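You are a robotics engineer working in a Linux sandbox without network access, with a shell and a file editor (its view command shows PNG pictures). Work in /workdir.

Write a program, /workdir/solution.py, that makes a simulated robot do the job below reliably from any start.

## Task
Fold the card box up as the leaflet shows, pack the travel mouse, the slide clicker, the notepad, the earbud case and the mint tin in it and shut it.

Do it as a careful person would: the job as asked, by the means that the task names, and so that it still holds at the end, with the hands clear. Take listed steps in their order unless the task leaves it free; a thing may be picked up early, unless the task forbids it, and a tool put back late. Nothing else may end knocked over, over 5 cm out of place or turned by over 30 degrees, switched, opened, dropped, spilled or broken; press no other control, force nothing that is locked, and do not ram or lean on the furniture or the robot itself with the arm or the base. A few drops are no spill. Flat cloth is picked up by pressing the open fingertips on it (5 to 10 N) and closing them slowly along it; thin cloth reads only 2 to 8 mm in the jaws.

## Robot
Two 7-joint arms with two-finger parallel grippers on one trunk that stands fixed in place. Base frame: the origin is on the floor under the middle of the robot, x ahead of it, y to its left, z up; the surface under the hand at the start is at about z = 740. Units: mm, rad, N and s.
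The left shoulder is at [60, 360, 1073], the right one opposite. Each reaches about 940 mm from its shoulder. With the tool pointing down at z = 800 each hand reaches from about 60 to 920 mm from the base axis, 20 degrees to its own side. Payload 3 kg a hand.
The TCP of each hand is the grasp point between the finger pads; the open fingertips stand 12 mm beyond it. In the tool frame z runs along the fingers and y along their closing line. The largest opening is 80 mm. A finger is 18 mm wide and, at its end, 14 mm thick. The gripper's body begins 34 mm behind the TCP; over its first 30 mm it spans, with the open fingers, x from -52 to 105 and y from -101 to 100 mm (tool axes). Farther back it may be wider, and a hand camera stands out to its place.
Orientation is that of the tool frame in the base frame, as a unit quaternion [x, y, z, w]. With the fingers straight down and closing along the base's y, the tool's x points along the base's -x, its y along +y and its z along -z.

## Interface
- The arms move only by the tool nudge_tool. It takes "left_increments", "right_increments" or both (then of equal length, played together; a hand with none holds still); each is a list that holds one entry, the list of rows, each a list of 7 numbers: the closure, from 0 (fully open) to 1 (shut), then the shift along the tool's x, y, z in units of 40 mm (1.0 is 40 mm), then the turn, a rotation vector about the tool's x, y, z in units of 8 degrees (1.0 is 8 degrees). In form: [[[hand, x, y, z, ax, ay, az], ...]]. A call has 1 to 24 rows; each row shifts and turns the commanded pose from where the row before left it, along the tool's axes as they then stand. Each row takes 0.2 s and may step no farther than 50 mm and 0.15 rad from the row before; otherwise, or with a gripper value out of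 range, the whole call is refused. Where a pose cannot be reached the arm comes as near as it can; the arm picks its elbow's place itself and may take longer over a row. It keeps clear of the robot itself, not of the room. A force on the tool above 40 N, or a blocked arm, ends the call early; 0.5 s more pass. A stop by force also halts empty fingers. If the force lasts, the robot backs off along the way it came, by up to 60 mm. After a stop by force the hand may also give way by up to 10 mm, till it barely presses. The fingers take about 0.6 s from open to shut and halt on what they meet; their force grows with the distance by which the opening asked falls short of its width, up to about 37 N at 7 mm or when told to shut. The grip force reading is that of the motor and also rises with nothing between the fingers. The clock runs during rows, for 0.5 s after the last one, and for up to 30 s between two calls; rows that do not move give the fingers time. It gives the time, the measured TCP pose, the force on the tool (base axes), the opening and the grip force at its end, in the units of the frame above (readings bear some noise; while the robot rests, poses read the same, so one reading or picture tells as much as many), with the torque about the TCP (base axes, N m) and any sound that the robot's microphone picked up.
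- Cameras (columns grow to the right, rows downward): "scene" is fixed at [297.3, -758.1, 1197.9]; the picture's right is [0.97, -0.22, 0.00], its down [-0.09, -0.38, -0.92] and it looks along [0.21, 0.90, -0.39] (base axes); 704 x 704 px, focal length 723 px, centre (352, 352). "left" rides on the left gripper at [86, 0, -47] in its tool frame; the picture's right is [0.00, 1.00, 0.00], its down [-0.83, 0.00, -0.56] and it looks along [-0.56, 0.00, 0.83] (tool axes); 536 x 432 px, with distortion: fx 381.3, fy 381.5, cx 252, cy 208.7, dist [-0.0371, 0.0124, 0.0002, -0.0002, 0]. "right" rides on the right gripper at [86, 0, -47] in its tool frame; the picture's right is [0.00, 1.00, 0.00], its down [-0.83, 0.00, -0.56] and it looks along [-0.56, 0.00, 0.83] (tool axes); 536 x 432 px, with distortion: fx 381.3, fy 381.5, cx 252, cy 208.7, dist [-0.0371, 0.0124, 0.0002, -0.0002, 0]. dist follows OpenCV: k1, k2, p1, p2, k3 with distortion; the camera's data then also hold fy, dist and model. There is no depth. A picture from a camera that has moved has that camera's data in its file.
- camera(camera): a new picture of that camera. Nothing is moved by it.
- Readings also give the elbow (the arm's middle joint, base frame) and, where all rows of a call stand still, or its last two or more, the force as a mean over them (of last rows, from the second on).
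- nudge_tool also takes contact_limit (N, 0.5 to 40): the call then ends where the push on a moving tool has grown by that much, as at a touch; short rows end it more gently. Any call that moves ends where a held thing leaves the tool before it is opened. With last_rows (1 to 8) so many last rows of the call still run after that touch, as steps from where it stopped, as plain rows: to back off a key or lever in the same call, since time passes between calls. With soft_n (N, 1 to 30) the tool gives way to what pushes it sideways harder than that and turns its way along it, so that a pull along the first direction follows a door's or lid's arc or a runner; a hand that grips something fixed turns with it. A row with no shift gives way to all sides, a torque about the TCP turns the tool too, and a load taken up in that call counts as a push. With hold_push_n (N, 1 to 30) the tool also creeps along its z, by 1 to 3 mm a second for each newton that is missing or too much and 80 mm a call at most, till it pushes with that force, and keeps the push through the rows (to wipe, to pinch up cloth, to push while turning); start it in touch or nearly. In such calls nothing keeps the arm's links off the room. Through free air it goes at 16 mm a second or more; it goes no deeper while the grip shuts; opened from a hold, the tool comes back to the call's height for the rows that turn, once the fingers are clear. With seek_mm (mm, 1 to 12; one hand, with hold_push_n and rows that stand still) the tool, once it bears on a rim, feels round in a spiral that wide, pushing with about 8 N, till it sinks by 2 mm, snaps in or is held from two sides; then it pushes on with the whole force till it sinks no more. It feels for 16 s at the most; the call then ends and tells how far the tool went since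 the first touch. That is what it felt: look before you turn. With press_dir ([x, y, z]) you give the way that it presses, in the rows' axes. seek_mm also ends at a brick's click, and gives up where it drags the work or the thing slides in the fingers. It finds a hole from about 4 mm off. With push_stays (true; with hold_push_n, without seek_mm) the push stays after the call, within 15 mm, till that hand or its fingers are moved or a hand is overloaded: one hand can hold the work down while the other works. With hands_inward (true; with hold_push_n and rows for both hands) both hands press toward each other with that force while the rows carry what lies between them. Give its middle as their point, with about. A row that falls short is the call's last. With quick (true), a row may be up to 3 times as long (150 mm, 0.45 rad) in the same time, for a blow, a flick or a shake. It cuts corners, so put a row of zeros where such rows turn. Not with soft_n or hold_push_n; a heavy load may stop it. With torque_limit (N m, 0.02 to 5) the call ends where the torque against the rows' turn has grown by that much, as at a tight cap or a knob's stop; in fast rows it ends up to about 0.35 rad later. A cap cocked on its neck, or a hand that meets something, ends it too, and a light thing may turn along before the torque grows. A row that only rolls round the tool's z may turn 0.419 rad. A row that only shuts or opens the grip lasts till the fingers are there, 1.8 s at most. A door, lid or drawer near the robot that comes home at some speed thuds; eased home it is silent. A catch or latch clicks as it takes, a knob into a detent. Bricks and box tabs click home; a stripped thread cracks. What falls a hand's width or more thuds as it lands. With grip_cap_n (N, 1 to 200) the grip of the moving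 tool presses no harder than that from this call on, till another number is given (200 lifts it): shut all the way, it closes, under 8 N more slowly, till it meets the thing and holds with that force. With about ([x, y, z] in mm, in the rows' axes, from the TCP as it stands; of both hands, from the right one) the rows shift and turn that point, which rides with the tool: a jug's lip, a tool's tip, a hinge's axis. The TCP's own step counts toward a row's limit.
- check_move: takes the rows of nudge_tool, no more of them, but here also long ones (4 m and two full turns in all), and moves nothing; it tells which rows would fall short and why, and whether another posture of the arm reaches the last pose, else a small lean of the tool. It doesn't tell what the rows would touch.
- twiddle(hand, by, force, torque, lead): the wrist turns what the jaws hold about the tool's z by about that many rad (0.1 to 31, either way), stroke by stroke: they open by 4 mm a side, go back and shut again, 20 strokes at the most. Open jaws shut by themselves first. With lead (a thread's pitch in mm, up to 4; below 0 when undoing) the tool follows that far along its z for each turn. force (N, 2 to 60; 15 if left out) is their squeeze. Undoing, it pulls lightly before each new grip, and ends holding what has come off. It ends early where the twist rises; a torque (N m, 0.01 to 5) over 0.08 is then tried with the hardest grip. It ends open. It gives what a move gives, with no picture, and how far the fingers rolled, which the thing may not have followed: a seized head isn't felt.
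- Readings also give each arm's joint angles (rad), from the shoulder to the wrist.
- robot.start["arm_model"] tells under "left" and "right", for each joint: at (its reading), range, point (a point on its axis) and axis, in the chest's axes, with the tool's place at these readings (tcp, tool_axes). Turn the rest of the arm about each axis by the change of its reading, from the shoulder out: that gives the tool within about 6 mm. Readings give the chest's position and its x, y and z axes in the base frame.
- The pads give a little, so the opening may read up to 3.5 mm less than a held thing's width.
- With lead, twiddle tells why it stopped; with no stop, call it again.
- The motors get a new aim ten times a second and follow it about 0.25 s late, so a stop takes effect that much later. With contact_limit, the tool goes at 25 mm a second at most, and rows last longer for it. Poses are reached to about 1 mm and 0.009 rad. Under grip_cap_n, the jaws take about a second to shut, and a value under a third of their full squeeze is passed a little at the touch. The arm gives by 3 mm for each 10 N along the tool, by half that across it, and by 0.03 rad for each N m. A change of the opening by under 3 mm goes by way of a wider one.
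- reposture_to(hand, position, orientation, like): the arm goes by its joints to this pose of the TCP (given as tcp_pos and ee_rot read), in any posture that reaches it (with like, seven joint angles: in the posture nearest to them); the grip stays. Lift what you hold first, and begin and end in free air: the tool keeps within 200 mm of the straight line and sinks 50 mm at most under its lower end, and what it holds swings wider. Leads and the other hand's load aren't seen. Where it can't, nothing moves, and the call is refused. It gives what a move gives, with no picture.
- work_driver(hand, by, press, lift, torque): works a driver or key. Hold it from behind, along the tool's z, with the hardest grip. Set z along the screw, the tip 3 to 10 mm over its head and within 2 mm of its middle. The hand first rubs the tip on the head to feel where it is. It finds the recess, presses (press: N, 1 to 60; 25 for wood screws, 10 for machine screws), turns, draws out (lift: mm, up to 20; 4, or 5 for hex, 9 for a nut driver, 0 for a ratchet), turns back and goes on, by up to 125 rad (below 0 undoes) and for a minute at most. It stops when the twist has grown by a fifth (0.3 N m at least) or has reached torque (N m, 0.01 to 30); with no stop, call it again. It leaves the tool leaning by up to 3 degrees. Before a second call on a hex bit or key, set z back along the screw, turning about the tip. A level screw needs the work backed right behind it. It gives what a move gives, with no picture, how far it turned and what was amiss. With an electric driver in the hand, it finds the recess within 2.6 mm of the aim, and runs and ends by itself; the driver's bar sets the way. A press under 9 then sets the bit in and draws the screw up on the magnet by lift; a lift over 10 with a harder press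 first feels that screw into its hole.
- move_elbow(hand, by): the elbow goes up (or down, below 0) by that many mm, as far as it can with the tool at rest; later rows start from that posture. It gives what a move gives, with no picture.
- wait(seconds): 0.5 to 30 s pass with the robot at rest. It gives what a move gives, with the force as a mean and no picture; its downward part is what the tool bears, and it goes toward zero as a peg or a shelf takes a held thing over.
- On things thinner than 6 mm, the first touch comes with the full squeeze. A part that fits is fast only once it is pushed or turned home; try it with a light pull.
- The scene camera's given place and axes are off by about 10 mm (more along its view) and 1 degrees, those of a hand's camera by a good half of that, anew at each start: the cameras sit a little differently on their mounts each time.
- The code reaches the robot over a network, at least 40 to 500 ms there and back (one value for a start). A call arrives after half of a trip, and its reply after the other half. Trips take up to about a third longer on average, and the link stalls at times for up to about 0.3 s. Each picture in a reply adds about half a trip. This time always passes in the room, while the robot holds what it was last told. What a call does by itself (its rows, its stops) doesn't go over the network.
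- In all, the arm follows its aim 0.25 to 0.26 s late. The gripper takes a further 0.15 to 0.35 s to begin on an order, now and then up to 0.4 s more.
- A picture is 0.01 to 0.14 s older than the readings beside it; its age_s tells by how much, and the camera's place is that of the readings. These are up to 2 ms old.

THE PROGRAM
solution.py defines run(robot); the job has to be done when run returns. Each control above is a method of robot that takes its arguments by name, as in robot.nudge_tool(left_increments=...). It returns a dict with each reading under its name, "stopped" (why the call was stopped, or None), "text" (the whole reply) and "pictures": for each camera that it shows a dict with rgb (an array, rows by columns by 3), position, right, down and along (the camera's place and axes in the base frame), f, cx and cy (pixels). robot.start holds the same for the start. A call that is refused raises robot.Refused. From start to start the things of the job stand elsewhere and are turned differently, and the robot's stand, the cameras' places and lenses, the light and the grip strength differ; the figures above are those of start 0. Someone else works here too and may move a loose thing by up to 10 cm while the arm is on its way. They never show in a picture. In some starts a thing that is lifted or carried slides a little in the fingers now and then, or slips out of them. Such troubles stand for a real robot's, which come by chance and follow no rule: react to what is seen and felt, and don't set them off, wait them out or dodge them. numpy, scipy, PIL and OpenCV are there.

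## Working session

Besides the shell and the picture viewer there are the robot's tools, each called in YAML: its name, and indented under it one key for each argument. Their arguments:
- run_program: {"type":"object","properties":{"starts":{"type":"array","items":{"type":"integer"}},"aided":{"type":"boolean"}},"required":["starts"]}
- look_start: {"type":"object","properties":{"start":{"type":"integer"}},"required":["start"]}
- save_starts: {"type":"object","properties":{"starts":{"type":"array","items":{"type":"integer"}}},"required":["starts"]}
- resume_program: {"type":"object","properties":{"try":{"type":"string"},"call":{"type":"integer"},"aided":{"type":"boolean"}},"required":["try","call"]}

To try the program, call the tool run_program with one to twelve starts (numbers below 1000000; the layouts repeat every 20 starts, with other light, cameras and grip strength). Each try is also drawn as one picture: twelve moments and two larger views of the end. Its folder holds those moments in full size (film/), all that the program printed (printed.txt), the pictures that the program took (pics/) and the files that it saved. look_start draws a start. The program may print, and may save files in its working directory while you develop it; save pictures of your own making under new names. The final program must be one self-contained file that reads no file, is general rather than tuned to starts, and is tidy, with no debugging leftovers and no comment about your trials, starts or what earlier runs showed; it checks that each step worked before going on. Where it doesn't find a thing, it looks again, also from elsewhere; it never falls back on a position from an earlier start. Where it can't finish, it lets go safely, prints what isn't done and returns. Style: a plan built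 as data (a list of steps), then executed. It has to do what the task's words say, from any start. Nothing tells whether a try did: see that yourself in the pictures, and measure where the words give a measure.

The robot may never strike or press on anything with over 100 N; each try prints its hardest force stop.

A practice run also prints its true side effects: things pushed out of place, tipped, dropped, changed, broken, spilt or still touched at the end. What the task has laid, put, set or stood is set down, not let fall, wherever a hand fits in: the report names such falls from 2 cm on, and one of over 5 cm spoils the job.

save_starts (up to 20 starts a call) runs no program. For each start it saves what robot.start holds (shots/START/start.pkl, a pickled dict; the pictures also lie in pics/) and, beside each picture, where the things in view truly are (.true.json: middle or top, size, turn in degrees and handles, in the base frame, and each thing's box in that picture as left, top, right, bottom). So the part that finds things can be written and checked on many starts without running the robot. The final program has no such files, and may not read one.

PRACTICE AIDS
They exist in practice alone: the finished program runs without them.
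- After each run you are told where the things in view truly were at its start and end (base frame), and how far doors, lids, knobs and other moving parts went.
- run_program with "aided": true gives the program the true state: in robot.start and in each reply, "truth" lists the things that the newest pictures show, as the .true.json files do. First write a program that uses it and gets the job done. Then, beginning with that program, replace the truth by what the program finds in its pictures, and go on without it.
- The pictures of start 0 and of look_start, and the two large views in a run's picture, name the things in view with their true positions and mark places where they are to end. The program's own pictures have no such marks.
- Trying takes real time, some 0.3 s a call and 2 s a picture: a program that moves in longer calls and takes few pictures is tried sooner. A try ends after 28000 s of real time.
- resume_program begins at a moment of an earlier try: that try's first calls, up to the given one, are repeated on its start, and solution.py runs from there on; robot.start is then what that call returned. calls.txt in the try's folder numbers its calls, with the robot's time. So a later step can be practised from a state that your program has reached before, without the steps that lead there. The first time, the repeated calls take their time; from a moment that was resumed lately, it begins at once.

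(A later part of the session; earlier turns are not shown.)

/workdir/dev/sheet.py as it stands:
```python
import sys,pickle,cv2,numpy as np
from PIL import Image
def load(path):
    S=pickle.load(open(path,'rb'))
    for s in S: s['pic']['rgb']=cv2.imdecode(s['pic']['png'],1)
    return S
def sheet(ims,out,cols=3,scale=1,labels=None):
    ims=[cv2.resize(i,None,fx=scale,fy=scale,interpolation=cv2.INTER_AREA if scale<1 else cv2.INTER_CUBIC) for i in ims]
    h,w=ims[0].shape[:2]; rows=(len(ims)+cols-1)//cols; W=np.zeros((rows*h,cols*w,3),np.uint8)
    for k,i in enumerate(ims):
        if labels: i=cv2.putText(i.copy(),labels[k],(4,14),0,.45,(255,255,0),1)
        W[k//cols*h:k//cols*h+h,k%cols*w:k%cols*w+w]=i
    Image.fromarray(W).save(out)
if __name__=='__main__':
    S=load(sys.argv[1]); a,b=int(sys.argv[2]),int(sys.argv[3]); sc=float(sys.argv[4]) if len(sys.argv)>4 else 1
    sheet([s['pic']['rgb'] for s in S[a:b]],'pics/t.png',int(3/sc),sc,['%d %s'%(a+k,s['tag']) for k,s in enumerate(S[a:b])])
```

```bash
cd /workdir; cat src/d_fold.py
```

```text
# ---------------------------------------------------------------- moving the box

def fingertips(job, arm, Y, height):
    """The pose with both open fingertips at that height over the box's middle line."""
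    return job.box.frame.pose(vec(0, Y, height + TIP), downward(-90 * arm.sign), OPEN)


@contextmanager
def held_down(job, arm, first_pose, Y, height=CARD, force=13):
    """Take an arm to its first pose, while the other holds the box down with its open fingertips."""
    holder = job.other(arm)
    for hand in (job.left, job.right):
        hand.travel(first_pose if hand is arm else fingertips(job, holder, Y, height + 25), LOW)
    pin(job, holder, Y, height, force)
    yield
    holder.shift(UP * 45)


def pin(job, arm, Y, height=CARD, force=24):
    """Bring the open fingertips down on the card."""
    arm.go(fingertips(job, arm, Y, height + 3))
    arm.go(fingertips(job, arm, Y, height - force / 3.3 - 1.5), step=2.5, rest=2)
    if arm.force[2] < 4:
        raise Hitch('the fingertips have not met the card')
    arm.press(force - 2, 6)


def carry(job, station, *arms):
    """Move the box along the table with the hands that hold it."""
    grasps = {arm: job.box.frame.local_pose(arm.aim) for arm in arms}
    start, ways = job.box.state[:3].copy(), {arm: [] for arm in arms}
    for share in (0.05, 0.2, 0.5, 0.8, 0.95, 1):
        job.box.state[:3] = start + (station - start) * share
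        for arm, grasp in grasps.items():
            ways[arm].append(job.box.frame.pose(*grasp))
    job.rig.play(ways, step=12, turn=3, rest=1)


def tip(job, arm, axis, pivot, *angles):
    """Tip the box, which this hand holds level, about a line; returns the frame of the tipped box."""
    grasp = job.box.frame.local_pose(arm.aim)
    frames = [job.box.frame.tipped(axis, pivot, angle) for angle in angles]
    arm.go(*(frame.pose(*grasp) for frame in frames), step=15, turn=4, rest=1)
    return frames[-1]


def hold_wall(job, arm, name):
    """Pinch a standing wall from above."""
    place, heading, height = {'near side': ((-96.5, -55), 90, 41), 'far side': ((96.5, 25), -90, 41),
                              'front wall': ((0, -78.5), 0, 38)}[name]
    pose = job.box.frame.pose(vec(*place, height), downward(heading), 40)
    arm.travel(pose._replace(p=pose.p + UP * 45))
    arm.go(pose, step=15)
    arm.grip(0, grip_cap_n=20 if name == 'front wall' else 200)
    if not 1.2 < arm.gap < 13:
        raise Hitch(f'the {name} is not between the fingers')


def let_go(arm, gap=40.0):
    arm.grip(gap, grip_cap_n=200)
    arm.shift(-arm.aim.R[:, 2] * 45)


def bring(job, station, wall):
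    """Move the box to a station, unless it is there, with the right hand on one of its walls."""
    if abs(job.box.state[0] - station[0]) > 12 or not job.is_at(station, 20):
        job.park(job.left)
        hold_wall(job, job.right, wall)
        carry(job, station, job.right)
        let_go(job.right)
        job.see_box()


def slide_blank(job):
    """Draw the flat blank square to the table's edge, till its near side overhangs it; it lags behind the fingertips."""
    spots = {job.left: 215, job.right: -110}

    def on_card(arm, height):
        return job.box.frame.pose(vec(0, spots[arm], height + EDGE_TIP), downward(-90 * arm.sign) @ rot(EY, DRAG_LEAN), 0)

    for _ in range(8):
        job.see_box()
        if job.is_at(job.station(112, 200), 4):
            return
        for arm in spots:
            arm.travel(on_card(arm, 25))
        job.rig.play({arm: [on_card(arm, 10)] for arm in spots})
        job.rig.play({arm: [on_card(arm, 0)] for arm in spots}, step=2.5, rest=3)
        for arm in spots:
            arm.press(16, 8)
        if job.blank_views:
            gauge_table(job, np.mean([arm.pos[2] for arm in spots]) - EDGE_TIP - CARD + 0.3)
        x, y, yaw = job.box.state[:3]
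        aside = job.station(112, 214)
        with suppress(Hitch):
            if y < aside[1] and not job.is_at(aside, 15):
                carry(job, vec(x - 8, aside[1], yaw), *spots)
                carry(job, aside, *spots)
            carry(job, job.station(112, 200), *spots)
        job.rig.play({arm: [Pose(arm.aim.p + UP * 40, arm.aim.R)] for arm in spots})
    raise Hitch('the blank does not follow the fingertips')


def gauge_table(job, height):
    """Take the table's height as felt, and fit the cameras' mounts again."""
    job.table = height
    for shape in (job.box, *job.things.values(), *job.rolls):
        shape.state[3] = height
    job.edge.origin[2] = job.leaflet.origin[2] = height
    blank = Box(0, 0, height)
    blank.state[:3] = job.blank_place
    blank.fit(job.blank_views, np.r_[20, 20, 5, 0, np.zeros(len(FOLD))], (6, 4, 3), calibrate=True)
    job.blank_views = []


# ---------------------------------------------------------------- flaps

HANDLES = {                     # where a flap's crease is worked, and the side to which the camera is turned
    'near side': (vec(-96.5, -60), -EY), 'far side': (vec(96.5, 10), EY),
    'front wall': (vec(0, -81.5), -EX), 'inner wall': (vec(15, -137.4), -EX),
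    'near wing': (vec(-92.5, 215), EY), 'far wing': (vec(92.5, 215), EY), 'lid flap': (vec(0, 283), -EX),
}


class Crease:
    """Poses at a flap, by their place out from its crease and up, and by the hand's lean toward the box."""

    def __init__(self, frame, name):
        self.frame, self.name = frame, name
        self.hinge, self.camera_side = HANDLES[name]
        self.out, self.length = PANELS[name].out, PANELS[name].length

    def at(self, out, up, lean, gap=None):
        R = rot(np.cross(self.out, UP), lean) @ tool(-UP, self.camera_side)
        return self.frame.pose(self.hinge + self.out * out + UP * up, R, gap)

    def on(self, radius, angle, push=0):
        """The jaws round the flap, that far from the crease, with the flap at that angle."""
        return self.at(radius * cosd(angle), CARD / 2 + radius * sind(angle) - push, angle - 90)

    def ledge(self, out, up, lean, gap):
        """The top of the outer finger's pad at this place."""
        return self.at(out - cosd(lean) * gap / 2 + 6 * sind(lean), up - sind(lean) * gap / 2 - 6 * cosd(lean), lean, gap)

    def hook(self, arm, low, high, lean, gap):
        """Bring the top of the outer pad under the flap's edge, and lift it."""
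        beside, under = self.length + 14, self.length - 9
        arm.travel(self.ledge(beside, low + 60, lean, gap), LOW)
        arm.go(self.ledge(beside, low, lean, gap), step=15)
        arm.go(self.ledge(under, low, lean, gap), self.ledge(under, high, lean, gap), step=8)

    def clasp(self, arm):
        arm.grip(0, grip_cap_n=200)
        if not 1.2 < arm.gap < 6:
            raise Hitch(f'the {self.name} is not between the fingers')

    def seat(self, arm):
        """Lower the held flap till its crease bears on the table; returns the height of the TCP over the crease."""
        if not arm.shift(-UP * 45, step=5, contact_limit=7):
            raise Hitch(f'the {self.name} has not come down on the table')
        return self.frame.local(arm.pos)[2] - CARD / 2


def stand_flap(job, arm, name, lean, station=None):
    """Set down the flap that the hand holds, turn it upright, take the box to a station, and let go."""
    crease = Crease(job.box.frame, name)
    radius = crease.seat(arm) / cosd(lean)
    offset = (crease.frame.local(arm.pos) - crease.hinge) @ crease.out + radius * sind(lean)
    job.box.state[:2] += (crease.frame.axes @ crease.out)[:2] * offset
    crease.frame = job.box.frame
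    arm.go(*(crease.on(radius, angle, 3) for angle in np.linspace(90 + lean, 94, 4)), rest=6)
    arm.go(crease.on(radius, 90, -1))
    if station is not None:
        carry(job, station, arm)
    let_go(arm, 50)
    job.box[name] = 50
    job.box.state[:2] -= (job.box.frame.axes @ crease.out)[:2] * 10


def lift_near_side(job):
    """Take the near side by its edge, where it overhangs the table, and stand it up."""
    slide_blank(job)
    job.park(job.left)
    crease = Crease(job.box.frame, 'near side')
    crease.hook(job.right, -2.5, 36, -17, OPEN)
    crease.clasp(job.right)
    stand_flap(job, job.right, 'near side', -17, job.station(108, 200, 400) - EX * 10)


def lift_far_side(job):
    """Tip the box over the table's edge by its near side, so that the left hand gets under the far side."""
    job.park(job.left)
    hold_wall(job, job.right, 'near side')
    carry(job, job.station(62, 200), job.right)
    tip(job, job.right, EY, vec(-62, 0), -4, -8, -11.5)
    crease = Crease(job.box.frame, 'far side')
    crease.hook(job.left, 26, 36, -17, 60)
    job.right.grip(70)
    crease.clasp(job.left)
    job.right.go(Pose(job.right.aim.p + vec(0, -60, 50), job.box.frame.axes @ downward(90)))
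    job.park(job.right)
    stand_flap(job, job.left, 'far side', -17, job.station(118, 200))


def set_square(job, name, side, held_at):
    """Push a raised flap past its place with the shut fingertips, till it stands square by itself."""
    arm, panel = getattr(job, side), PANELS[name]
    hinge, radius = panel.crease + EY * 40 * arm.sign * (panel.parent == 'floor'), panel.length - 12

    def corner(out, up):
        return job.box.frame.pose(hinge + panel.out * (out + 14) + UP * (up + TIP), downward(-90 * arm.sign), 0)

    def against(angle):
        return corner(radius * cosd(angle) + CARD / 2 * sind(angle), CARD / 2 * (1 - cosd(angle)) + radius * sind(angle))

    top = 160 + 4 * min(job.hitches, 2)
    outside = panel.length * max(cosd(job.box[name]), 0) + 11
    with held_down(job, arm, corner(outside, 75), *held_at):
        arm.go(corner(outside, 28), step=15)
        arm.go(*map(against, np.linspace(100, top, 8)), step=8)
        job.rig.wait(6)
        arm.go(*map(against, np.linspace(top, 100, 6)[1:]), corner(14, 38), corner(14, 80), step=12)
    job.box[name] = 87


def turn_ear(job, name, side, held_at):
    """Pinch an ear and turn it inward past its place, so that it stays there."""
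    arm, (sx, sy) = getattr(job, side), np.sign(PANELS[name].crease[:2])
    bring(job, job.station(116, 200, 432 if arm is job.left and sx < 0 else 398), 'near side')

    def held(angle, flip, gap=None, height=38):
        along = vec(-sx * sind(angle), sy * cosd(angle))
        return job.box.frame.pose(vec(sx * 97.5, sy * 79.8, height) + along * 43, tool(-UP, along * flip), gap)

    flip = min((1, -1), key=lambda flip: abs(arm.twist(held(75, flip))))
    start = job.box[name]
    with held_down(job, arm, held(start, flip, 40, 80), *held_at):
        arm.go(held(start, flip), step=15)
        arm.grip(0, grip_cap_n=200)
        if not 1.2 < arm.gap < 6:
            raise Hitch(f'the {name} is not between the fingers')
        arm.go(*(held(angle, flip) for angle in np.linspace(start, 151, 21)[1:]))
        job.rig.wait(3)
        arm.go(*(held(angle, flip) for angle in np.linspace(151, 88, 9)[1:]), rest=1)
        let_go(arm, 30)
    job.box[name] = 85


# ---------------------------------------------------------------- the front

def inner_crease(wall, inner):
    """Where the inner wall's crease is, out from the front crease and up, with both walls at these angles."""
    top = (wall + inner) / 2
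    return np.array([49.9 * cosd(wall) + 6 * cosd(top), CARD / 2 + 49.9 * sind(wall) + 6 * sind(top)])


def lift_front(job):
    """Tip the box by its far side, take the inner wall by its edge and raise the front with it."""
    left, right = job.left, job.right
    job.park(left)
    job.see_things()
    job.park(right)
    hold_wall(job, left, 'far side')
    carry(job, job.station(141, 285), left)
    crease = Crease(tip(job, left, EY, vec(-130, 0), -6, -12, -17), 'inner wall')
    crease.hook(right, -10, 6, -25, 74)
    left.grip(60)
    crease.clasp(right)
    left.shift(UP * 45)
    job.park(left)
    crease.frame = job.box.frame
    right.go(crease.at(0, 50, 0), step=8, turn=4, rest=1)
    radius = crease.seat(right) - 3
    carry(job, job.station(122, 155), right)
    job.box['wall top'], job.box['inner wall'] = 22, 66
    left.travel(fingertips(job, left, 240, 30))
    pin(job, left, 240)
    crease = Crease(job.box.frame, 'front wall')
    crease.hinge = crease.hinge + EX * crease.frame.local(right.pos)[0]

    def held(wall, inner, push=0):
        out, up = inner_crease(wall, inner) + radius * np.array([cosd(inner), sind(inner)])
        return crease.at(out, up - push, inner - 90)

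    right.go(*(held(wall, 90 + max(wall - 20, 0) / 2, 2) for wall in (10, 20, 30, 40, 50, 60, 70, 80, 88, 96)), rest=14)
    right.go(*(held(*angles) for angles in ((80, 120), (70, 112), (60, 104), (52, 96))), rest=1)
    let_go(right, 30)
    left.shift(UP * 45)
    job.box['front wall'], job.box['wall top'], job.box['inner wall'] = 50, 11, 33


def roll_front(job):
    """Roll the inner wall over the front ears and down into the box, and press its tabs home."""
    left, right = job.left, job.right
    left.travel(fingertips(job, left, 240, 30))
    pin(job, left, 240)
    crease = Crease(job.box.frame, 'front wall')

    def rolling(wall, inner, lean, gap=None, off=0, lift=0):
        """The inner fingertip on the inner wall's back; with no gap given, the outer one at the front wall."""
        off += CARD / 2 + max(0, 14 * sind(180 + lean - inner))
        touch = inner_crease(wall, inner) + np.array([[cosd(inner), sind(inner)], [sind(inner), -cosd(inner)]]) @ (32, off)
        gap = gap or (2.5 - touch[0]) / cosd(lean)
        out, up = touch + np.array([[cosd(lean), -sind(lean)], [sind(lean), cosd(lean)]]) @ (gap / 2, TIP)
        return crease.at(out, up + lift, lean, gap)

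    bend = job.box['wall top'] + job.box['inner wall']
    first = max(95, 50 + bend)
    right.travel(rolling(50, first, -10, 62, 14, 45), LOW)
    right.go(rolling(50, first, -10, 62, 14), step=15)
    right.go(*(rolling(wall, max(inner, wall + bend + 8), lean, 62) for wall, inner, lean in
               ((50, 95, -10), (61, 115, -15), (72, 135, -20), (82, 155, -25), (85, 168, -25))), step=10, rest=1)
    for inner, lean in ((180, -25), (200, -22), (220, -15), (238, -8), (254, 0)):
        right.go(rolling(90, max(inner, 98 + bend), lean), step=5, rest=2)
    right.go(rolling(90, 270, 0)._replace(gap=0), step=5, rest=3)
    for _ in range(4):
        if right.gap > 11:
            job.rig.wait(2)
    if not 6 < right.gap < 12:
        raise Hitch('the inner wall has not turned down')
    right.grip(0, rest=1, grip_cap_n=10)
    job.rig.sounds.clear()
    for _ in range(12):                         # the creases give way slowly under a steady push
        clicked = any('click' in sound for sound in job.rig.sounds)
        right.press(35, 34)
        job.rig.wait(6)
        if clicked:
            break
    right.shift(UP * 8, step=4)
    right.grip(36, grip_cap_n=200)
    right.shift(UP * 70)
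    left.shift(UP * 45)
    for name in ('front wall', 'wall top', 'inner wall', 'near side', 'far side', 'near front ear', 'far front ear'):
        job.box[name] = 90


# ---------------------------------------------------------------- the lid

def pitch(job, station, angle):
    """Take the box to a station by its front wall and tip its lid up; returns the hand's level pose."""
    job.park(job.left)
    hold_wall(job, job.right, 'front wall')
    carry(job, station, job.right)
    level = job.right.aim
    tip(job, job.right, EX, vec(0, -83), angle / 2, angle)
    return level


def lift_lid_flap(job, name):
    """Tip the lid up, take one of its wings or its flap by the edge, and stand it up."""
    out = 110 if name == 'far wing' else max(126, 437 - job.edge.origin[0])
    level = pitch(job, job.station(out, 145), 8 if name == 'lid flap' else 11)
    crease = Crease(job.box.frame, name)
    crease.hook(job.left, 25, 34, -20, OPEN)
    job.right.go(level, turn=4, rest=1)
    job.right.grip(70, grip_cap_n=200)
    crease.clasp(job.left)
    job.right.shift(UP * 45)
    stand_flap(job, job.left, name, -20)


def slanted(job, Y, height, tilt):
    """The open fingertips at this place, pointing toward +Y by `tilt`, with the camera on top."""
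    along = vec(0, sind(tilt), -cosd(tilt))
    return job.box.frame.pose(vec(0, Y, height) - TIP * along, tool(along, np.sign(tilt) * EY), OPEN)


def behind_lid(job, wall, lid, distance, tilt=60):
    """The open fingertips on the lid's outside, that far from its crease, with the back wall and the lid at these angles."""
    along, inward = vec(0, cosd(wall + lid), sind(wall + lid)), vec(0, -sind(wall + lid), cosd(wall + lid))
    touch = vec(0, 81.3 + 49.2 * cosd(wall), CARD / 2 + 49.2 * sind(wall)) + along * distance - inward * CARD / 2
    upper = vec(0, -cosd(tilt), sind(tilt))
    _, Y, height = touch - FINGER * np.tanh(8 * inward @ upper) * upper
    return slanted(job, Y, height, -tilt)


def lift_back(job):
    """Get under the lid and raise it with the back wall, so that both stay half up."""
    left, right = job.left, job.right
    level = pitch(job, job.station(max(112, 400 - job.edge.origin[0]), 145), 13)
    left.travel(slanted(job, 345, 100, -60))
    left.go(*(slanted(job, *place, -60) for place in ((345, 33), (262, 33), (262, 48))), step=15)
    right.go(level, turn=4, rest=1)
    left.go(*(behind_lid(job, 0.86 * a, 0.14 * a, np.interp(a, (25, 60), (140, 128))) for a in range(25, 106, 10)), step=20, rest=1)
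    job.rig.wait(10)
    left.go(*(behind_lid(job, a, 0, 128) for a in (85, 70, 55, 40, 32)), step=20, rest=1)
    left.shift(job.box.frame.axes @ vec(0, 70))
    let_go(right, 36)
    job.box['back wall'] = 40


def on_lid(job, slope, roll, push, distance=3):
    """One fingertip, or with no roll both, on the lid near its crease; the lid is `slope` short of level."""
    along, inward = vec(0, -cosd(slope), sind(slope)), vec(0, -sind(slope), -cosd(slope))
    place = vec(0, 81.3, 50.7 - push) + along * (distance + 47 * sind(roll)) - inward * (TIP + CARD / 2)
    return job.box.frame.pose(place, tool(inward, rot(inward, roll) @ along), OPEN)


def on_flap(job, slope, angle, distance):
    """The fingertips on the lid's flap, that far from its crease, with the flap at that angle."""
    crease, way = vec(0, 81.3 - 152.5 * cosd(slope), 50.7 + 152.5 * sind(slope)), 180 - slope + angle
    touch = crease + distance * vec(0, cosd(way), sind(way)) + CARD / 2 * vec(0, sind(way), -cosd(way))
    _, Y, height = touch - FINGER * vec(0, cosd(55), sind(55))
    return slanted(job, Y, height, 55)


def shut_lid(job):
    """Swing the lid over, tuck its flap in behind the front wall and press it down."""
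    left, right = job.left, job.right
    job.see_box('back wall')
    back = job.box['back wall']
    left.travel(slanted(job, 350, 90, -60))
    right.travel(slanted(job, -120, 36, 55), LOW)
    right.go(slanted(job, -88.5, 36, 55), step=10)
    left.go(behind_lid(job, back - 10, 0, 135), step=20)
    left.go(*(behind_lid(job, 0.86 * a, 0.14 * a, np.interp(a, (60, 100), (135, 100))) for a in (45, 60, 75, 90, 100)), step=20, rest=2)
    left.go(*(behind_lid(job, 90, lid, 110 - lid, 50) for lid in (20, 30, 40)), step=15, rest=2)
    left.go(on_lid(job, 45, 0, 0, 65), on_lid(job, 42, 20, 0, 35), on_lid(job, 38, 40, 0), step=10, rest=2)
    left.go(on_lid(job, 30, 40, 3), on_lid(job, 24, 40, 9), step=4, rest=2)
    right.go(slanted(job, -125, 40, 55), on_flap(job, 24, 40, 33), step=15)
    for slope, angle, distance in ((24, 60, 30), (22, 80, 30), (21, 100, 30), (18, 104, 26), (15, 106, 20), (12.5, 108, 15)):
        job.rig.play({left: [on_lid(job, slope, 40, 9)], right: [on_flap(job, slope, angle, distance)]}, rest=2)
    right.shift(job.box.frame.axes @ vec(0, -30), step=8, rest=2)
    right.shift(job.box.frame.axes @ vec(0, -50, 30))
    for slope in (8, 3, 0, -3):
        left.go(on_lid(job, slope, 40, 9), step=5, rest=3)
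    job.rig.wait(3)
    left.shift(UP * 16, step=4)
    left.shift(UP * 100, step=20)
    for name in FOLD:
        job.box[name] = 90


def press_front(job):
    """Press along the top of the front wall, so that its tabs sit fully in their slots, and feel that the lid is down."""
    job.park(job.left)
    job.right.travel(fingertips(job, job.right, -78.5, 80))
    pin(job, job.right, -78.5, 52.5)
    for _ in range(2):
        job.right.press(34, 12)
        job.rig.wait(5)
    job.right.shift(UP * 30, step=10)
    job.right.go(fingertips(job, job.right, -50, 70))
    job.right.go(fingertips(job, job.right, -50, 40), step=2, contact_limit=2)
    height = job.box.frame.local(job.right.pos)[2] - TIP
    print('lid height', height)
    job.right.shift(UP * 60, step=10)
    if height > 56:
        raise Hitch(f'the lid stands {height - 52:.0f} mm proud')
```

```bash
cd /workdir; cat src/e_pack.py src/f_plan.py; cat dev/tail.py; cat dev/h.sh
```

```text
# ---------------------------------------------------------------- packing

GRIP_HEIGHT = 19.5              # of the TCP over what the thing rests on
CARRY_HEIGHT = 84.0             # over the table: the thing just clears the walls
ROOM = 8.0                      # more clearance than this is no better


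def aloft(job, pose):
    return Pose(vec(*pose.p[:2], job.table + CARRY_HEIGHT), pose.R)


def footprint(solid):
    """Points round the thing, level with the fingers."""
    face = solid.faces(solid.frame.point(1e4 * UP))[0]
    return solid.frame.point(resample(face, 5)[0] * (1, 1, 0) + 16 * UP)


def surroundings(job, name):
    """Points on all that the hand must keep clear of when it handles this thing."""
    points = [footprint(solid) for other, solid in job.things.items() if other != name]
    points += [footprint(roll) + UP * height for roll in job.rolls for height in range(-150, 151, 25)]
    points.append(job.leaflet.point([LEAFLET * (u, v, u) for u, v in product(np.linspace(0, 1, 18), np.linspace(-0.5, 0.5, 24))]))
    for frame, face in zip(job.box.parts(job.box.state)[1:], job.box.faces(job.box.frame.point(25 * UP))[1:]):
        edge = frame.point(resample(face, 6)[0])
        points.append(np.c_[edge[:, :2], np.minimum(edge[:, 2], job.table + 44)])
    return np.concatenate(points)


def clearance(points, pose, blocks):
    """The least distance from the points to blocks at this pose; below 0 where they overlap."""
    local = Frame(pose.p, pose.R).local(points[np.linalg.norm(points[:, :2] - pose.p[:2], axis=1) < 140])
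    beyond = np.abs(local[:, None] - blocks.mean(1)) - (blocks[:, 1] - blocks[:, 0]) / 2
    distances = np.linalg.norm(np.maximum(beyond, 0), axis=2) + np.minimum(beyond.max(2), 0)
    return min(distances.min(initial=np.inf), 2 * ROOM)


def hand_room(arm, points, pose):
    return clearance(points, pose, hand_blocks(pose.gap)) if abs(arm.twist(pose)) < 152 else -np.inf


def thing_room(points, solid, frame):
    """The clearance round the thing if it lay at this frame."""
    x, y, _ = solid.extent / 2 - 0.15 * solid.radii
    return clearance(points, Pose(frame.origin, frame.axes), np.array([((-x, -y, -20), (x, y, 70))]))


def best_grasp(arm, points, solid, frame):
    """The clearance of the best grasp on the thing at this frame, and that grasp."""
    width, length, _ = solid.extent
    options = []
    for heading, along, spare in product(range(90, 450, 90 if width == length else 180), (0, -0.1, 0.1), (20, 10)):
        axes = downward(heading)
        pose = frame.pose(axes[:, 0] * along * length + UP * GRIP_HEIGHT, axes, min(width + spare, OPEN))
        room = hand_room(arm, points, pose)
        options.append((min(room, ROOM) - 15 * abs(along) + spare / 10 - abs(arm.twist(pose)) / 200, room, pose))
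    return max(options, key=lambda option: option[0])[1:]


def draw_clear(job, name):
    """Slide a thing that the jaws cannot get round to a freer place, with the fingertips on its top."""
    arm, solid, points = job.right, job.things[name], surroundings(job, name)
    frame, options = solid.frame, []
    for distance, bearing in product((25, 45, 65, 90, 120), range(0, 360, 20)):
        move = distance * vec(cosd(bearing), sind(bearing))
        path = [Frame(frame.origin + move * share, frame.axes) for share in (0.2, 0.4, 0.6, 0.8, 1)]
        passage = min(thing_room(points, solid, on_way) for on_way in path)
        if passage > -2 and job.edge.local(path[-1].origin)[0] > 50:
            room = best_grasp(arm, points, solid, path[-1])[0]
            options.append((min(room, 1.5 * ROOM) + min(passage, ROOM) - distance / 30, move))
    if not options:
        raise Hitch(f'there is no room round the {name}')
    move = max(options, key=lambda option: option[0])[1]
    tops = [frame.pose(vec(0, along * solid.extent[1], solid.extent[2] + TIP), downward(heading), 0)
            for along in (0, -0.15, 0.15) for heading in range(0, 360, 15)]
    top = max(tops, key=lambda top: min(hand_room(arm, points, top._replace(p=top.p + move * share)) for share in (0, 0.5, 1)))
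    if hand_room(arm, points, top) < 0:
        raise Hitch(f'the hand cannot get at the {name}')
    arm.travel(top._replace(p=top.p + 15 * UP))
    if not arm.shift(-20 * UP, step=2, contact_limit=3):
        raise Hitch(f'the fingertips have not met the {name}')
    arm.press(6, 3)
    arm.shift(move, step=8, rest=1)
    arm.shift(50 * UP)
    solid.state[:2] += move[:2]


def see_thing(job, name, view):
    """Find the thing in this view, at or near the place where it was; tell whether it is there."""
    solid = job.things[name]
    before = solid.state.copy()
    for widely in (False, True):
        if widely and solid.spot([view], [before], 120, job.is_free) < 0.6:
            break
        solid.state[3] = job.table + CARD * job.is_in_box(solid.frame.origin)
        if solid.settle(view) > 0.6:
            return True
        solid.state = before.copy()
    solid.state = before
    return False


def pick_up(job, name):
    """Hover over the thing, make sure of its place, grip it and lift it; returns the grasp in the thing's frame."""
    arm, solid = job.right, job.things[name]
    for _ in range(6):
        room, grasp = best_grasp(arm, surroundings(job, name), solid, solid.frame)
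        if room < 3 - 3 * job.is_in_box(grasp.p):
            draw_clear(job, name)
            continue
        planned = solid.frame
        arm.travel(aloft(job, grasp)._replace(gap=grasp.gap))
        if not see_thing(job, name, job.view(arm)):
            job.see_things(name)
        elif np.abs(planned.local(solid.frame.point(solid.points)) - solid.points).max() < 6:
            break
    else:
        raise Hitch(f'the {name} was not within the grasp')
    hold = planned.local_pose(grasp)
    grasp = solid.frame.pose(*hold[:2], grasp.gap)
    arm.go(grasp._replace(p=grasp.p + 35 * UP), rest=1)
    if arm.go(grasp, step=5, contact_limit=5) and arm.pos[2] > grasp.p[2] + 3:
        raise Hitch(f'the hand has met something on its way to the {name}')
    arm.grip(0, grip_cap_n=20)
    check_grip(job, name)
    arm.go(aloft(job, arm.aim), step=15)
    check_grip(job, name)
    return hold


def check_grip(job, name):
    if not -7 < job.right.gap - THINGS[name].extent[0] < 3:
        job.things[name].state[:2] = job.right.pos[:2]
        raise Hitch(f'the {name} is not in the jaws')


def best_spot(job, name, hold, place, heading, push):
    """The hand's pose that sets the thing down at or near its place in the box, with the most room to spare."""
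    solid, points, options = job.things[name], surroundings(job, name), []
    for flip, x, y in product((0, 180), range(-9, 10, 3), range(-9, 10, 3)):
        frame = Frame(*job.box.frame.pose(vec(*place, CARD) + (x, y, 0), downward(heading + flip) @ hold.R.T)[:2])
        pose = frame.pose(*hold[:2], solid.extent[0] + 5)
        pushed = Frame(frame.origin + job.box.frame.axes @ vec(*push) * 0.8, frame.axes)
        room = min(hand_room(job.right, points, pose) + 3, thing_room(points, solid, frame), thing_room(points, solid, pushed), ROOM - 2)
        options.append((room - np.hypot(x, y) / 5 - abs(job.right.twist(pose) - job.right.twist(job.right.aim)) / 200, pose))
    return max(options, key=lambda option: option[0])[1]


def carry_low(job, name, goal):
    """Take the held thing to a pose at the same height, turning it where there is room; else go over the top."""
    arm, points = job.right, surroundings(job, name)
    start = arm.aim
    h0, h1 = (arm.middle_heading(pose.p) + arm.twist(pose) for pose in (start, goal))
    for window in ((0, 0.8), (0.35, 0.8), (0.6, 0.8)):
        way = [Pose(start.p + (goal.p - start.p) * u, downward(np.interp(u, window, (h0, h1)))) for u in np.linspace(0, 1, 21)[1:]]
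        rooms = [clearance(points, pose, hand_blocks(arm.gap)) for pose in (start, *way)]
        if min(rooms) >= min(rooms[0] - 1, ROOM):
            arm.go(*way)
            return
    arm.travel(goal)


def lower(arm, pose):
    """Lower the held thing till it bears; tell whether the hand came down to about this pose."""
    if not arm.go(Pose(pose.p + 18 * UP, pose.R), step=6, contact_limit=5):
        arm.go(Pose(pose.p - 4 * UP, pose.R), step=3, contact_limit=3)
    return arm.pos[2] < pose.p[2] + 14


def leave(arm, gap):
    arm.grip(gap, rest=1, grip_cap_n=200)
    arm.shift(65 * UP, step=15)


def look_into_box(job):
    view = job.see_box(arm=job.right)
    return [name for name in job.things if job.is_in_box(job.things[name].frame.origin) and see_thing(job, name, view)]


def push_along(job, name, goal):
    """Push a thing over the floor of the box to this place, with the fingertips."""
    arm, solid, frame = job.right, job.things[name], job.box.frame
    start = frame.local(solid.frame.origin)
    axis = np.argmax(np.abs(goal - start[:2]))
    way = np.eye(3)[axis] * np.sign(goal[axis] - start[axis])
    behind = start - way * (solid.extent[0] / 2 + FINGER) + UP * GRIP_HEIGHT
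    pose = frame.pose(behind - 6 * way, downward(90 * axis), 6)
    arm.travel(pose._replace(p=pose.p + 45 * UP))
    if arm.go(pose, step=5, contact_limit=4):
        raise Hitch(f'the fingertips do not fit in beside the {name}')
    arm.go(frame.pose(behind + way * abs(goal[axis] - start[axis]), downward(90 * axis)), step=4, contact_limit=6)
    arm.shift(-4 * frame.axes @ way)
    arm.shift(65 * UP, step=15)
    solid.state[:2] = frame.point(start + way * abs(goal[axis] - start[axis]))[:2]


def pack(job, name, place, heading, push=(0, 0)):
    """Set a thing down at a place in the box, with the hand at that heading, and push it on to make room for the next."""
    arm = job.right
    job.park(job.left)
    hold = pick_up(job, name)
    solid = job.things[name]
    origin = solid.frame.pose(*hold[:2], solid.extent[0] + 10)
    pose = best_spot(job, name, hold, place, heading, push)
    carry_low(job, name, aloft(job, pose))
    check_grip(job, name)
    if not lower(arm, pose):
        arm.go(aloft(job, pose), step=15)
        carry_low(job, name, aloft(job, origin))
        lower(arm, origin)
        leave(arm, origin.gap)
        raise Hitch(f'the {name} does not go down into its place')
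    check_grip(job, name)
    leave(arm, pose.gap)
    turned = pose.R @ hold.R.T
    solid.state[:] = *(pose.p - turned @ hold.p)[:2], np.degrees(np.arctan2(turned[1, 0], turned[0, 0])), job.table + CARD
    if name not in look_into_box(job):
        raise Hitch(f'the {name} is not seen in the box')
    if np.abs(job.box.frame.local(solid.frame.origin)[:2] - place).max() > 14:
        raise Hitch(f'the {name} is not in its place')
    if any(push):
        push_along(job, name, np.add(place, push))
        if name not in look_into_box(job):
            raise Hitch(f'the {name} is not seen in the box')
    job.packed.append(name)


# ---------------------------------------------------------------- the plan

# A step is done when its action has run and its panel, if it names one, is seen folded beyond the least angle.
Step = namedtuple('Step', 'title action arguments panel least', defaults=((), None, None))
LID, FRONT, WALL_TOP = (245,), (-165,), (-78.5, 52.5, 26)       # where a hand holds the box down
TRIES = 5

PLAN = [
    Step('look over the table', survey),
    Step('raise the near side', lift_near_side, (), 'near side', 30),
    Step('set the near side square', set_square, ('near side', 'right', LID), 'near side', 79),
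    Step('raise the far side', lift_far_side, (), 'far side', 30),
    Step('set the far side square', set_square, ('far side', 'left', FRONT), 'far side', 79),
    Step('turn the far back ear in', turn_ear, ('far back ear', 'left', FRONT), 'far back ear', 70),
    Step('turn the far front ear in', turn_ear, ('far front ear', 'right', LID), 'far front ear', 70),
    Step('turn the near front ear in', turn_ear, ('near front ear', 'right', LID), 'near front ear', 70),
    Step('turn the near back ear in', turn_ear, ('near back ear', 'left', FRONT), 'near back ear', 70),
    Step('raise the front wall', lift_front, (), 'front wall', 30),
    Step('roll the inner wall in', roll_front, (), 'front wall', 82),
    Step('raise the far wing', lift_lid_flap, ('far wing',), 'far wing', 30),
    Step('set the far wing square', set_square, ('far wing', 'left', WALL_TOP), 'far wing', 88),
    Step('raise the near wing', lift_lid_flap, ('near wing',), 'near wing', 30),
    Step('set the near wing square', set_square, ('near wing', 'left', WALL_TOP), 'near wing', 88),
    Step('raise the flap of the lid', lift_lid_flap, ('lid flap',), 'lid flap', 30),
    Step('raise the back wall', lift_back, (), 'back wall', 25),
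    Step('pack the travel mouse', pack, ('travel mouse', (-35, -16), 90, (-22, 0))),
    Step('pack the slide clicker', pack, ('slide clicker', (-22, 56), 0)),
    Step('pack the notepad', pack, ('notepad', (59, 0), 0, (0, 49))),
    Step('pack the earbud case', pack, ('earbud case', (56, -19), 0)),
    Step('pack the mint tin', pack, ('mint tin', (-1, -11), 0)),
    Step('shut the lid', shut_lid, (), 'lid', 78),
    Step('press the front home', press_front),
]


def clear_hands(job):
    """Set down whatever a hand holds, open it and take it away."""
    for arm in (job.right, job.left):
        arm.sync()
        if arm.aim.gap == 0 and arm.gap > 1.2:
            with suppress(Hitch):
                arm.shift(UP * min(job.table + GRIP_HEIGHT - 4 - arm.pos[2], 0), step=4, contact_limit=4)
            with suppress(Hitch):
                arm.grip(min(arm.gap + (8 if arm.gap > 20 else 30), OPEN), rest=1, grip_cap_n=200)
    for arm in (job.right, job.left):
        if arm.pos[2] < HIGH - 20:
            with suppress(Hitch):
                arm.shift(-arm.aim.R[:, 2] * 50, step=10)
    for arm in (job.right, job.left):
        with suppress(Hitch):
            job.park(arm)


def attempt(job, step):
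    """Carry out a step and check it; raises Hitch if it has not worked."""
    step.action(job, *step.arguments)
    if step.panel:
        job.see_box(step.panel)
        if job.box[step.panel] < step.least:
            raise Hitch(f'the {step.panel} stands at only {job.box[step.panel]:.0f} degrees')


def step_after_hitch(job, index):
    """Let go, see how things stand, and tell with which step to go on."""
    clear_hands(job)
    step = PLAN[index]
    if index == 0:
        return index
    job.see_box(step.panel)
    for k, other in enumerate(PLAN[:index + 1]):
        if step.panel and other.panel == step.panel and job.box[step.panel] < other.least:
            return k
    return index + (step.panel is not None)


def execute(job, index=0):
    """Work through the plan; returns the steps that are not done."""
    hitches, failed = [0] * len(PLAN), False
    while index < len(PLAN) and hitches[index] < TRIES:
        try:
            if failed:
                index, failed = step_after_hitch(job, index), False
            else:
                job.hitches = hitches[index]
                attempt(job, PLAN[index])
                index += 1
        except Exception as hitch:
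            print(f'{PLAN[index].title}: {hitch}')
            hitches[index] += 1
            failed = True
    return PLAN[index:]


def run(robot):
    job = Job(robot)
    undone = execute(job)
    clear_hands(job)
    print('Not done: ' + '; '.join(step.title for step in undone) if undone else 'The box is packed and shut.')


# ======== DEV
import pickle, base64, time, traceback
np.set_printoptions(precision=1, suppress=True, linewidth=220)
_print=print
def print(*a,**k):
    with open('dev.txt','a') as f: _print(*a,file=f,**k)
TN={n:'card box '+n.replace('near','left').replace('far','right').replace('wing','lid wing') for n in FOLD}
AB={n:''.join(w[0] for w in n.split()).replace('fw','FW' if n=='front wall' else 'fw') for n in FOLD}
def _dump(o):
    if isinstance(o,(Lens,Frame,Shape)): return ('@',type(o).__name__,_dump(o.__dict__))
    if isinstance(o,dict): return {k:_dump(v) for k,v in o.items()}
    if type(o) is list: return [_dump(v) for v in o]
    return o
def _load(o):
    if type(o) is tuple and len(o)==3 and isinstance(o[0],str) and o[0]=='@':
        x=object.__new__(globals()[o[1]]); x.__dict__.update(_load(o[2])); return x
    if isinstance(o,dict): return {k:_load(v) for k,v in o.items()}
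    if type(o) is list: return [_load(v) for v in o]
    return o
class D: A={}; T={}; n=CFG.get('call',0); shots=[]; states={}; step=-1; job=None; line=''; k=0; fits=[]; hit=[]
def _note(r):
    for t in r.get('truth') or []: D.T[t['name']]=t
def _state(job): return pickle.loads(pickle.dumps(dict(job=_dump({k:v for k,v in job.__dict__.items() if k not in ('rig','left','right','blank_views')}),aims=[tuple(a.aim) for a in (job.left,job.right)],call=D.n,T=dict(D.T))))
def angles(changed=False):
    A={n:D.T[t]['now'] for n,t in TN.items() if t in D.T}; old=D.A; D.A={n:a if abs(a-old.get(n,0))>1.5 else old.get(n,0) for n,a in A.items()}
    return ' '.join('%s%.0f'%(AB[n],a) for n,a in A.items() if abs(a-old.get(n,0)*changed)>1.5)
def where(): 
    f=[x for x in traceback.extract_stack() if x.name not in ('_call','call','play','go','shift','grip','where','travel','press','_fit','fit_box')]
    return '%s:%d'%(f[-1].name,f[-1].lineno)
def tr(tag=''):
    job=D.job; b=D.T.get('card box'); F=job.box.frame; f=lambda v:','.join('%.0f'%x for x in v)
    print('    .',D.n,tag,*(['box',f([*F.local(np.array(b['centre'])),b['yaw']-job.box.state[2],b['tilt']])] if b else []),angles(True),*['%s(%s F%s g%.0f)'%(a.side[0].upper(),f(F.local(a.pos)),f(F.axes.T@a.force),a.gap) for a in (job.left,job.right) if a.pos[2]<job.table+200])
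_call0=Rig.call
def _call(s,control,**k):
    D.n+=1
    try: r=_call0(s,control,**k)
    except Hitch as e: print('   !',D.n,where(),str(e)[:150]); raise
    _note(r); t=r['text']
    if control!='camera': open('log.txt','a').write('%d %d %.0f %s %s | %s | %s\n'%(D.step,D.n,s.last['t'],control[:6],where(),*(' '.join([str(a.pos.round().tolist()),str(a.reading('joint angles').round(1).tolist()),'F'+str(a.force.round().tolist()),'g%.1f'%a.gap]).replace('.0,',',').replace('.0]',']').replace(', ',',') for a in (s.left,s.right))))
    x=re.findall(r'out of reach.*?(\(row.*)',t)+re.findall('heard: .*',t)
    if (r['stopped'] and not ('contact_limit' in k and 'changed by' in r['stopped'])) or x: print('   !',D.n,where(),(r['stopped'] or '')[11:75],*[y[:90] for y in x])
    if D.step in CFG.get('trace',()) and control=='nudge_tool' and min(a.pos[2] for a in (s.left,s.right) if a.side+'_increments' in k)<D.job.table+CFG.get('below',110): tr(where())
    return r
Rig.call=_call
_view0=Job.view
def _view(s,arm):
    v=_view0(s,arm); pic=dict(v.camera); pic['png']=cv2.imencode('.png',pic.pop('rgb'))[1]
    D.shots.append(dict(tag='%d/%d %s'%(D.step,D.n,arm.side[0]),side=arm.side,pic=pic,hands=[(a.pos,a.ori,a.gap) for a in (arm,s.other(arm))],truth=dict(D.T),state=_state(s)['job'])); return v
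Job.view=_view
_sfit0=Shape.fit
def _sfit(s,*a,**k):
    f=_sfit0(s,*a,**k)
    if isinstance(s,Box): D.fit=f; D.fits.append(f.share)
    return f
Shape.fit=_sfit
_fit0=Job.fit_box
def _fit(s,view,panel=None):
    before=s.box.state.copy(); D.fits=[]; ok=_fit0(s,view,panel); b=D.T.get('card box'); st=s.box.state; sh=[f for f in D.fits]
    err=st[:3]-[*b['centre'][:2],b['yaw']] if b else np.zeros(3); n=panel
    print('  see#%d'%(len(D.shots)-1),'' if ok else 'FAILED',*['%.2f'%x for x in sh],'moved',(st[:3]-before[:3]).round().astype(int),*(['ERR',err] if np.abs(err).max()>2 else []),*(['%s=%.0f'%(AB[n],s.box[n]),'(%.0f)'%D.T[TN[n]]['now'] if TN[n] in D.T else ''] if n else []),'|',angles(True)); return ok
Job.fit_box=_fit
_st0=see_thing
def see_thing(job,name,view):
    s=job.things[name]; b=s.state.copy(); ok=_st0(job,name,view); t=D.T.get(name); inb=job.is_in_box(s.frame.origin)
    if not ok or name not in job.packed or t and np.abs(s.state[:2]-t['centre'][:2]).max()>3:
        print('  thing#%d'%(len(D.shots)-1),name,'' if ok else 'FAILED','%.2f'%D.share,'moved',(s.state-b)[:3],*(['err',s.state[:2]-t['centre'][:2],'tilt',t['tilt'],'z',t['centre'][2]] if t else []),*(['in box',job.box.frame.local(s.frame.origin)[:2]] if inb else []))
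    return ok
_se0=Solid.settle
def _se(s,*a,**k): D.share=_se0(s,*a,**k); return D.share
Solid.settle=_se
_dc0=draw_clear
def draw_clear(job,name):
    b=job.things[name].state.copy(); _dc0(job,name); print('  drawn clear',name,(job.things[name].state-b)[:2])
_at0=attempt
class Done(BaseException): pass
def attempt(job,step):
    k=PLAN.index(step); D.step=k
    if not job.hitches: D.states[k]=_state(job)
    if k>CFG.get('last',99): raise Done
    print(k,step.title,'call',D.n,'t=%.0f'%job.rig.last['t'],*(['box',job.box.state[:3].round().astype(int)] if job.box else []))
    try: _at0(job,step)
    except Hitch as e:
        D.hit.append(k); print('HITCH',D.n,[(f.name,f.lineno) for f in traceback.extract_tb(e.__traceback__)][2:5]); job.box and tr()
        if not CFG.get('retry',1): print(e); raise Done
        raise
    except Exception: _print('BUG',traceback.format_exc()[-700:]); raise Done
    if k==0: print('  table %.1f edge %.1f'%(job.table,job.edge.origin[0]),job.edge.axes[1,0].round(3),'leaf',job.leaflet.origin[:2],'rolls',len(job.rolls),'fit %.2f'%D.fit.share,'things err',max([np.abs(s.state[:2]-D.T[n]['centre'][:2]).max().round(1) for n,s in job.things.items() if n in D.T]+[0]))
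def run(robot):
    job=D.job=Job(robot); _note(robot.start); t0=time.time()
    if CFG.get('state'):
        st=pickle.loads(base64.b64decode(CFG['state'])); job.__dict__.update(_load(st['job'])); D.T={**st['T'],**D.T}
        job.left.aim,job.right.aim=(Pose(*a) for a in st['aims'])
    try:
        if 'extra' in globals(): extra(job)
        else:
            undone=execute(job,CFG.get('first',0)); clear_hands(job); print('UNDONE',[s.title for s in undone[:1]]); D.line='UNDONE %s'%[s.title for s in undone[:1]]
    except Done: pass
    except Exception: _print(traceback.format_exc()[-700:])
    print('end t=%.0f real %.0f table %.1f'%(job.rig.last['t'],time.time()-t0,job.table),angles())
    _print(D.line,'step',D.step,'hitches',D.hit)
    pickle.dump(D.shots,open('shots.pkl','wb')); pickle.dump(D.states,open('states.pkl','wb'))
#!/bin/bash
# h.sh RUN STEP [N]: the dev lines of one step
awk -v k="$2" '/^[0-9]+ /{on=($1==k)} on' runs/$1/dev.txt | sed 's/the force on the tool passed its limit/F/; s/(the readings are.*//' | head -${3:-14} | cut -c1-${4:-175}
```

```bash
cd /workdir; ls runs | tail -12; for s in 2 12 19; do echo == $s; dev/h.sh 070_start$s 22 22; dev/h.sh 070_start$s 23 8; done; grep drawn runs/070*/dev.txt; nproc
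```

```text
066_start9
067_start9
068_start9
069_start9
070_start0
070_start12
070_start19
070_start2
070_start3
070_start5
070_start6
070_start9
== 2
22 shut the lid call 497 t=1018 box [514 170   0]
  see#47  0.94 0.95 0.94 0.76 0.24 0.76 0.76 moved [-1  2  0] bw=33 (37) | 
   ! 520 shut_lid:1308 row 2 (left hand): F at 43 
HITCH 520 [('shut_lid', 1308), ('go', 212), ('play', 169)]
    . 520  box -1,-3,1,-1,0 bw89 l79 lf95 nbe90 fbe90 L(4,49,75 F-2,1,6 g80) R(0,-164,100 F1,-1,-0 g80)
shut the lid: stopped in row 2 (left hand): F at 43 N 
  see#48  0.58 0.50 0.61 0.57 0.72 0.91 0.92 moved [-1 -7 -1] ERR [ 1.3 -4.1 -0.3] l=83 (80) | bw86 lf92
23 press the front home call 527 t=1082 box [512 165   0]
lid height 55.00000000000004
UNDONE []
end t=1126 real 1015 table 740.2 FW89 wt88 iw91 bw48 l46 lf56 ns89 nfe90 nbe86 nw88 fs89 ffe90 fbe89 fw90
== 12
22 shut the lid call 514 t=1091 box [403 192  -1]
  see#46  0.98 0.65 0.99 0.67 0.62 0.77 0.77 moved [-1  1  0] bw=37 (40) | 
   ! 521 shut_lid:1295 row 13 (right hand): the arm was blocked; the commanded pose is 
HITCH 521 [('shut_lid', 1295), ('travel', 244), ('go', 212)]
    . 521  box -0,1,1,-0,0  L(1,361,96 F1,-0,0 g80) R(0,-136,94 F-0,-0,-0 g80)
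shut the lid: stopped in row 13 (right hand): the arm was blocked; the commanded pose is now the measured one
  see#47  0.74 0.73 0.72 0.59 0.55 0.59 0.53 moved [1 1 0] l=-1 (-0) | 
22 shut the lid call 530 t=1140 box [403 194  -1]
  see#48  0.98 0.63 0.98 0.67 0.49 0.77 0.76 moved [-1  0  0] bw=37 (40) | 
   ! 552 shut_lid:1308 row 3 (left hand): F at 44 
HITCH 552 [('shut_lid', 1308), ('go', 212), ('play', 169)]
    . 552  box -2,-3,1,-0,0 bw87 l80 lf93 nbe89 fbe89 L(3,49,75 F1,-2,3 g80) R(1,-162,99 F0,-1,0 g80)
shut the lid: stopped in row 3 (left hand): F at 44 N 
  see#49  0.53 0.45 0.52 0.53 0.68 0.78 0.54 moved [0 0 0] ERR [1.  2.6 0.2] l=79 (80) | 
23 press the front home call 561 t=1216 box [402 194  -1]
lid height 41.149999999999906
UNDONE []
end t=1260 real 1141 table 740.1 FW89 wt88 iw91 bw86 l45 lf58 ns89 nfe90 nbe89 nw87 fs89 ffe90 fbe89 fw89
== 19
22 shut the lid call 520 t=1129 box [512 115  -1]
  see#48  0.93 0.60 0.93 0.59 0.44 0.78 0.77 moved [ 0 -1  0] bw=39 (38) | 
  see#49  0.66 0.50 0.83 0.78 0.60 0.64 0.66 moved [ 0 -2 -1] l=47 (51) | wt80 bw47 l51 lf36 nbe88 fbe86
HITCH 552 []
    . 552  box -1,-1,1,1,0 
shut the lid: the lid stands at only 47 degrees
  see#50  0.83 0.55 0.81 0.80 0.61 0.66 0.59 moved [ 0 -1  0] l=48 (51) | 
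22 shut the lid call 556 t=1211 box [512 111  -2]
  see#51 FAILED 0.82 0.40 0.51 0.46 0.39 0.73 0.51 0.81 0.39 0.49 0.42 0.39 0.73 0.49 moved [0 0 0] bw=49 (47) | 
  see#52  0.92 0.92 0.32 0.58 0.55 0.47 0.34 moved [-2 -1  0] bw=46 (47) | nbe86
   ! 567 shut_lid:1299 row 6 (left hand): F at 56 
HITCH 567 [('shut_lid', 1299), ('go', 212), ('play', 169)]
    . 567  box 1,-4,2,-0,0 iw99 l62 L(4,63,137 F-0,2,4 g80) R(1,-102,43 F-0,-0,-1 g80)
shut the lid: stopped in row 6 (left hand): F at 56 N 
  see#53  0.81 0.69 0.71 0.67 0.63 0.63 0.67 moved [ 2 -5  0] l=55 (53) | bw52 l53
22 shut the lid call 574 t=1262 box [513 106  -2]
  see#54  0.90 0.49 0.54 0.49 0.62 0.64 0.59 moved [-1  0  0] bw=50 (52) | 
   ! 582 shut_lid:1299 row 6 (left hand): F at 40 
HITCH 582 [('shut_lid', 1299), ('go', 212), ('play', 169)]
    . 582  box 1,-2,1,-0,0 l62 L(2,64,136 F-2,1,5 g80) R(1,-101,44 F-0,-3,0 g80)
shut the lid: stopped in row 6 (left hand): F at 40 N 
  see#55  0.80 0.63 0.72 0.69 0.74 0.66 0.55 moved [ 3 -4  0] l=57 (53) | l53 ns91 nbe88 fbe88
runs/070_start12/dev.txt:  drawn clear slide clicker [11.3 64. ]
runs/070_start19/dev.txt:  drawn clear notepad [120.   0.]
runs/070_start2/dev.txt:  drawn clear slide clicker [49.8 41.8]
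runs/070_start2/dev.txt:  drawn clear notepad [23.5  8.6]
2
```

```bash
cd /workdir; ls runs/070_start2; cat dev/vis.py | head -60; cat dev/kin.py | head -70
```

```text
calls.txt
dev.txt
film
film.png
log.txt
pics
printed.txt
shots.pkl
solution.py
states.pkl
import sys,glob,time,pickle; sys.path.insert(0,'/workdir/dev')
import sheet as sh
exec(''.join(open(f).read() for f in sorted(glob.glob('/workdir/src/*.py'))))
CFG={}; exec(open('/workdir/dev/tail.py').read().split('class D:')[0])
print=_print
def shots(run):
    S=sh.load(sorted(glob.glob('/workdir/runs/%s*'%run))[-1]+'/shots.pkl')
    for s in S:
        s['job']=_load(s['state']); ln=s['job']['lenses'][s['side']]
        s['v']=View(s['pic'],ln,*(Pose(*h) for h in s['hands']))
    return S
def true_box(s):
    T=s['truth']; b=Box(*T['card box']['centre'][:2],740); b.state[2]=T['card box']['yaw']
    for n,t in TN.items():
        if t in T: b[n]=T[t]['now']
    return b
def draw(v,shapes,reach=3,gain=1.3):
    im=np.clip(v.camera['rgb']*gain*(0.6+0.4*v.free[...,None]),0,255).astype(np.uint8)
    for s in shapes:
        _,_,uv,_=s.rim(v); _,_,e,n,ok=s.match(v,reach)
        for p,q,k,m in zip(uv,e,ok,n):
            cv2.circle(im,tuple(int(round(a)) for a in p),0,(0,255,0) if k and abs((p-q)@m)<2 else (255,0,0),-1)
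    return im
import numpy as np, pickle
from scipy.spatial.transform import Rotation as Rot
def rodr(a,t):
    K=np.array([[0,-a[2],a[1]],[a[2],0,-a[0]],[-a[1],a[0],0]]); return np.eye(3)+np.sin(t)*K+(1-np.cos(t))*K@K
class Kin:
    def __init__(s,m):
        s.at=np.array(m['at']); s.lo,s.hi=np.array(m['range']).T; s.pt=np.array(m['point'])+[0,0,1073]; s.ax=np.array(m['axis']); s.ax/=np.linalg.norm(s.ax,axis=1)[:,None]
        s.tcp=np.array(m['tcp'])+[0,0,1073]; s.R0=Rot.from_matrix(np.array(m['tool_axes']).T).as_matrix()
    def fk(s,q):
        R=np.eye(3); t=np.zeros(3); P=[];A=[]
        for i in range(7):
            P.append(R@s.pt[i]+t); A.append(R@s.ax[i]); Q=rodr(s.ax[i],q[i]-s.at[i]); t=R@(s.pt[i]-Q@s.pt[i])+t; R=R@Q
        return R@s.tcp+t,R@s.R0,np.array(P),np.array(A)
    def ik(s,q,p,R,it=30):
        q=q.copy()
        for k in range(it):
            tp,tR,P,A=s.fk(q); e=np.r_[(p-tp)/300,Rot.from_matrix(R@tR.T).as_rotvec()]
            if np.abs(e).max()<3e-4 and k>1: break
            J=np.vstack([np.cross(A,tp-P).T/300,A.T]); m=np.minimum(q-s.lo,s.hi-q)
            g=np.where(m<.35,(.35-m)*np.sign(s.lo+s.hi-2*q),0)*.5; g[2]-=.03*q[2]
            free=np.ones(7)
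            for _ in range(3):
                Jf=J*free; Ji=Jf.T@np.linalg.inv(Jf@Jf.T+1e-4*np.eye(6)); d=Ji@e+(np.eye(7)-Ji@Jf)@(g*free)*(k<it-8)
                d*=min(1,.3/max(1e-9,np.abs(d).max())); bad=((q+d>s.hi)|(q+d<s.lo))&(free>0)
                if not bad.any(): break
                free[bad]=0
            q=np.clip(q+d,s.lo,s.hi)
        tp,tR,_,_=s.fk(q)
        return q,np.linalg.norm(p-tp),np.degrees(Rot.from_matrix(R@tR.T).magnitude())
```

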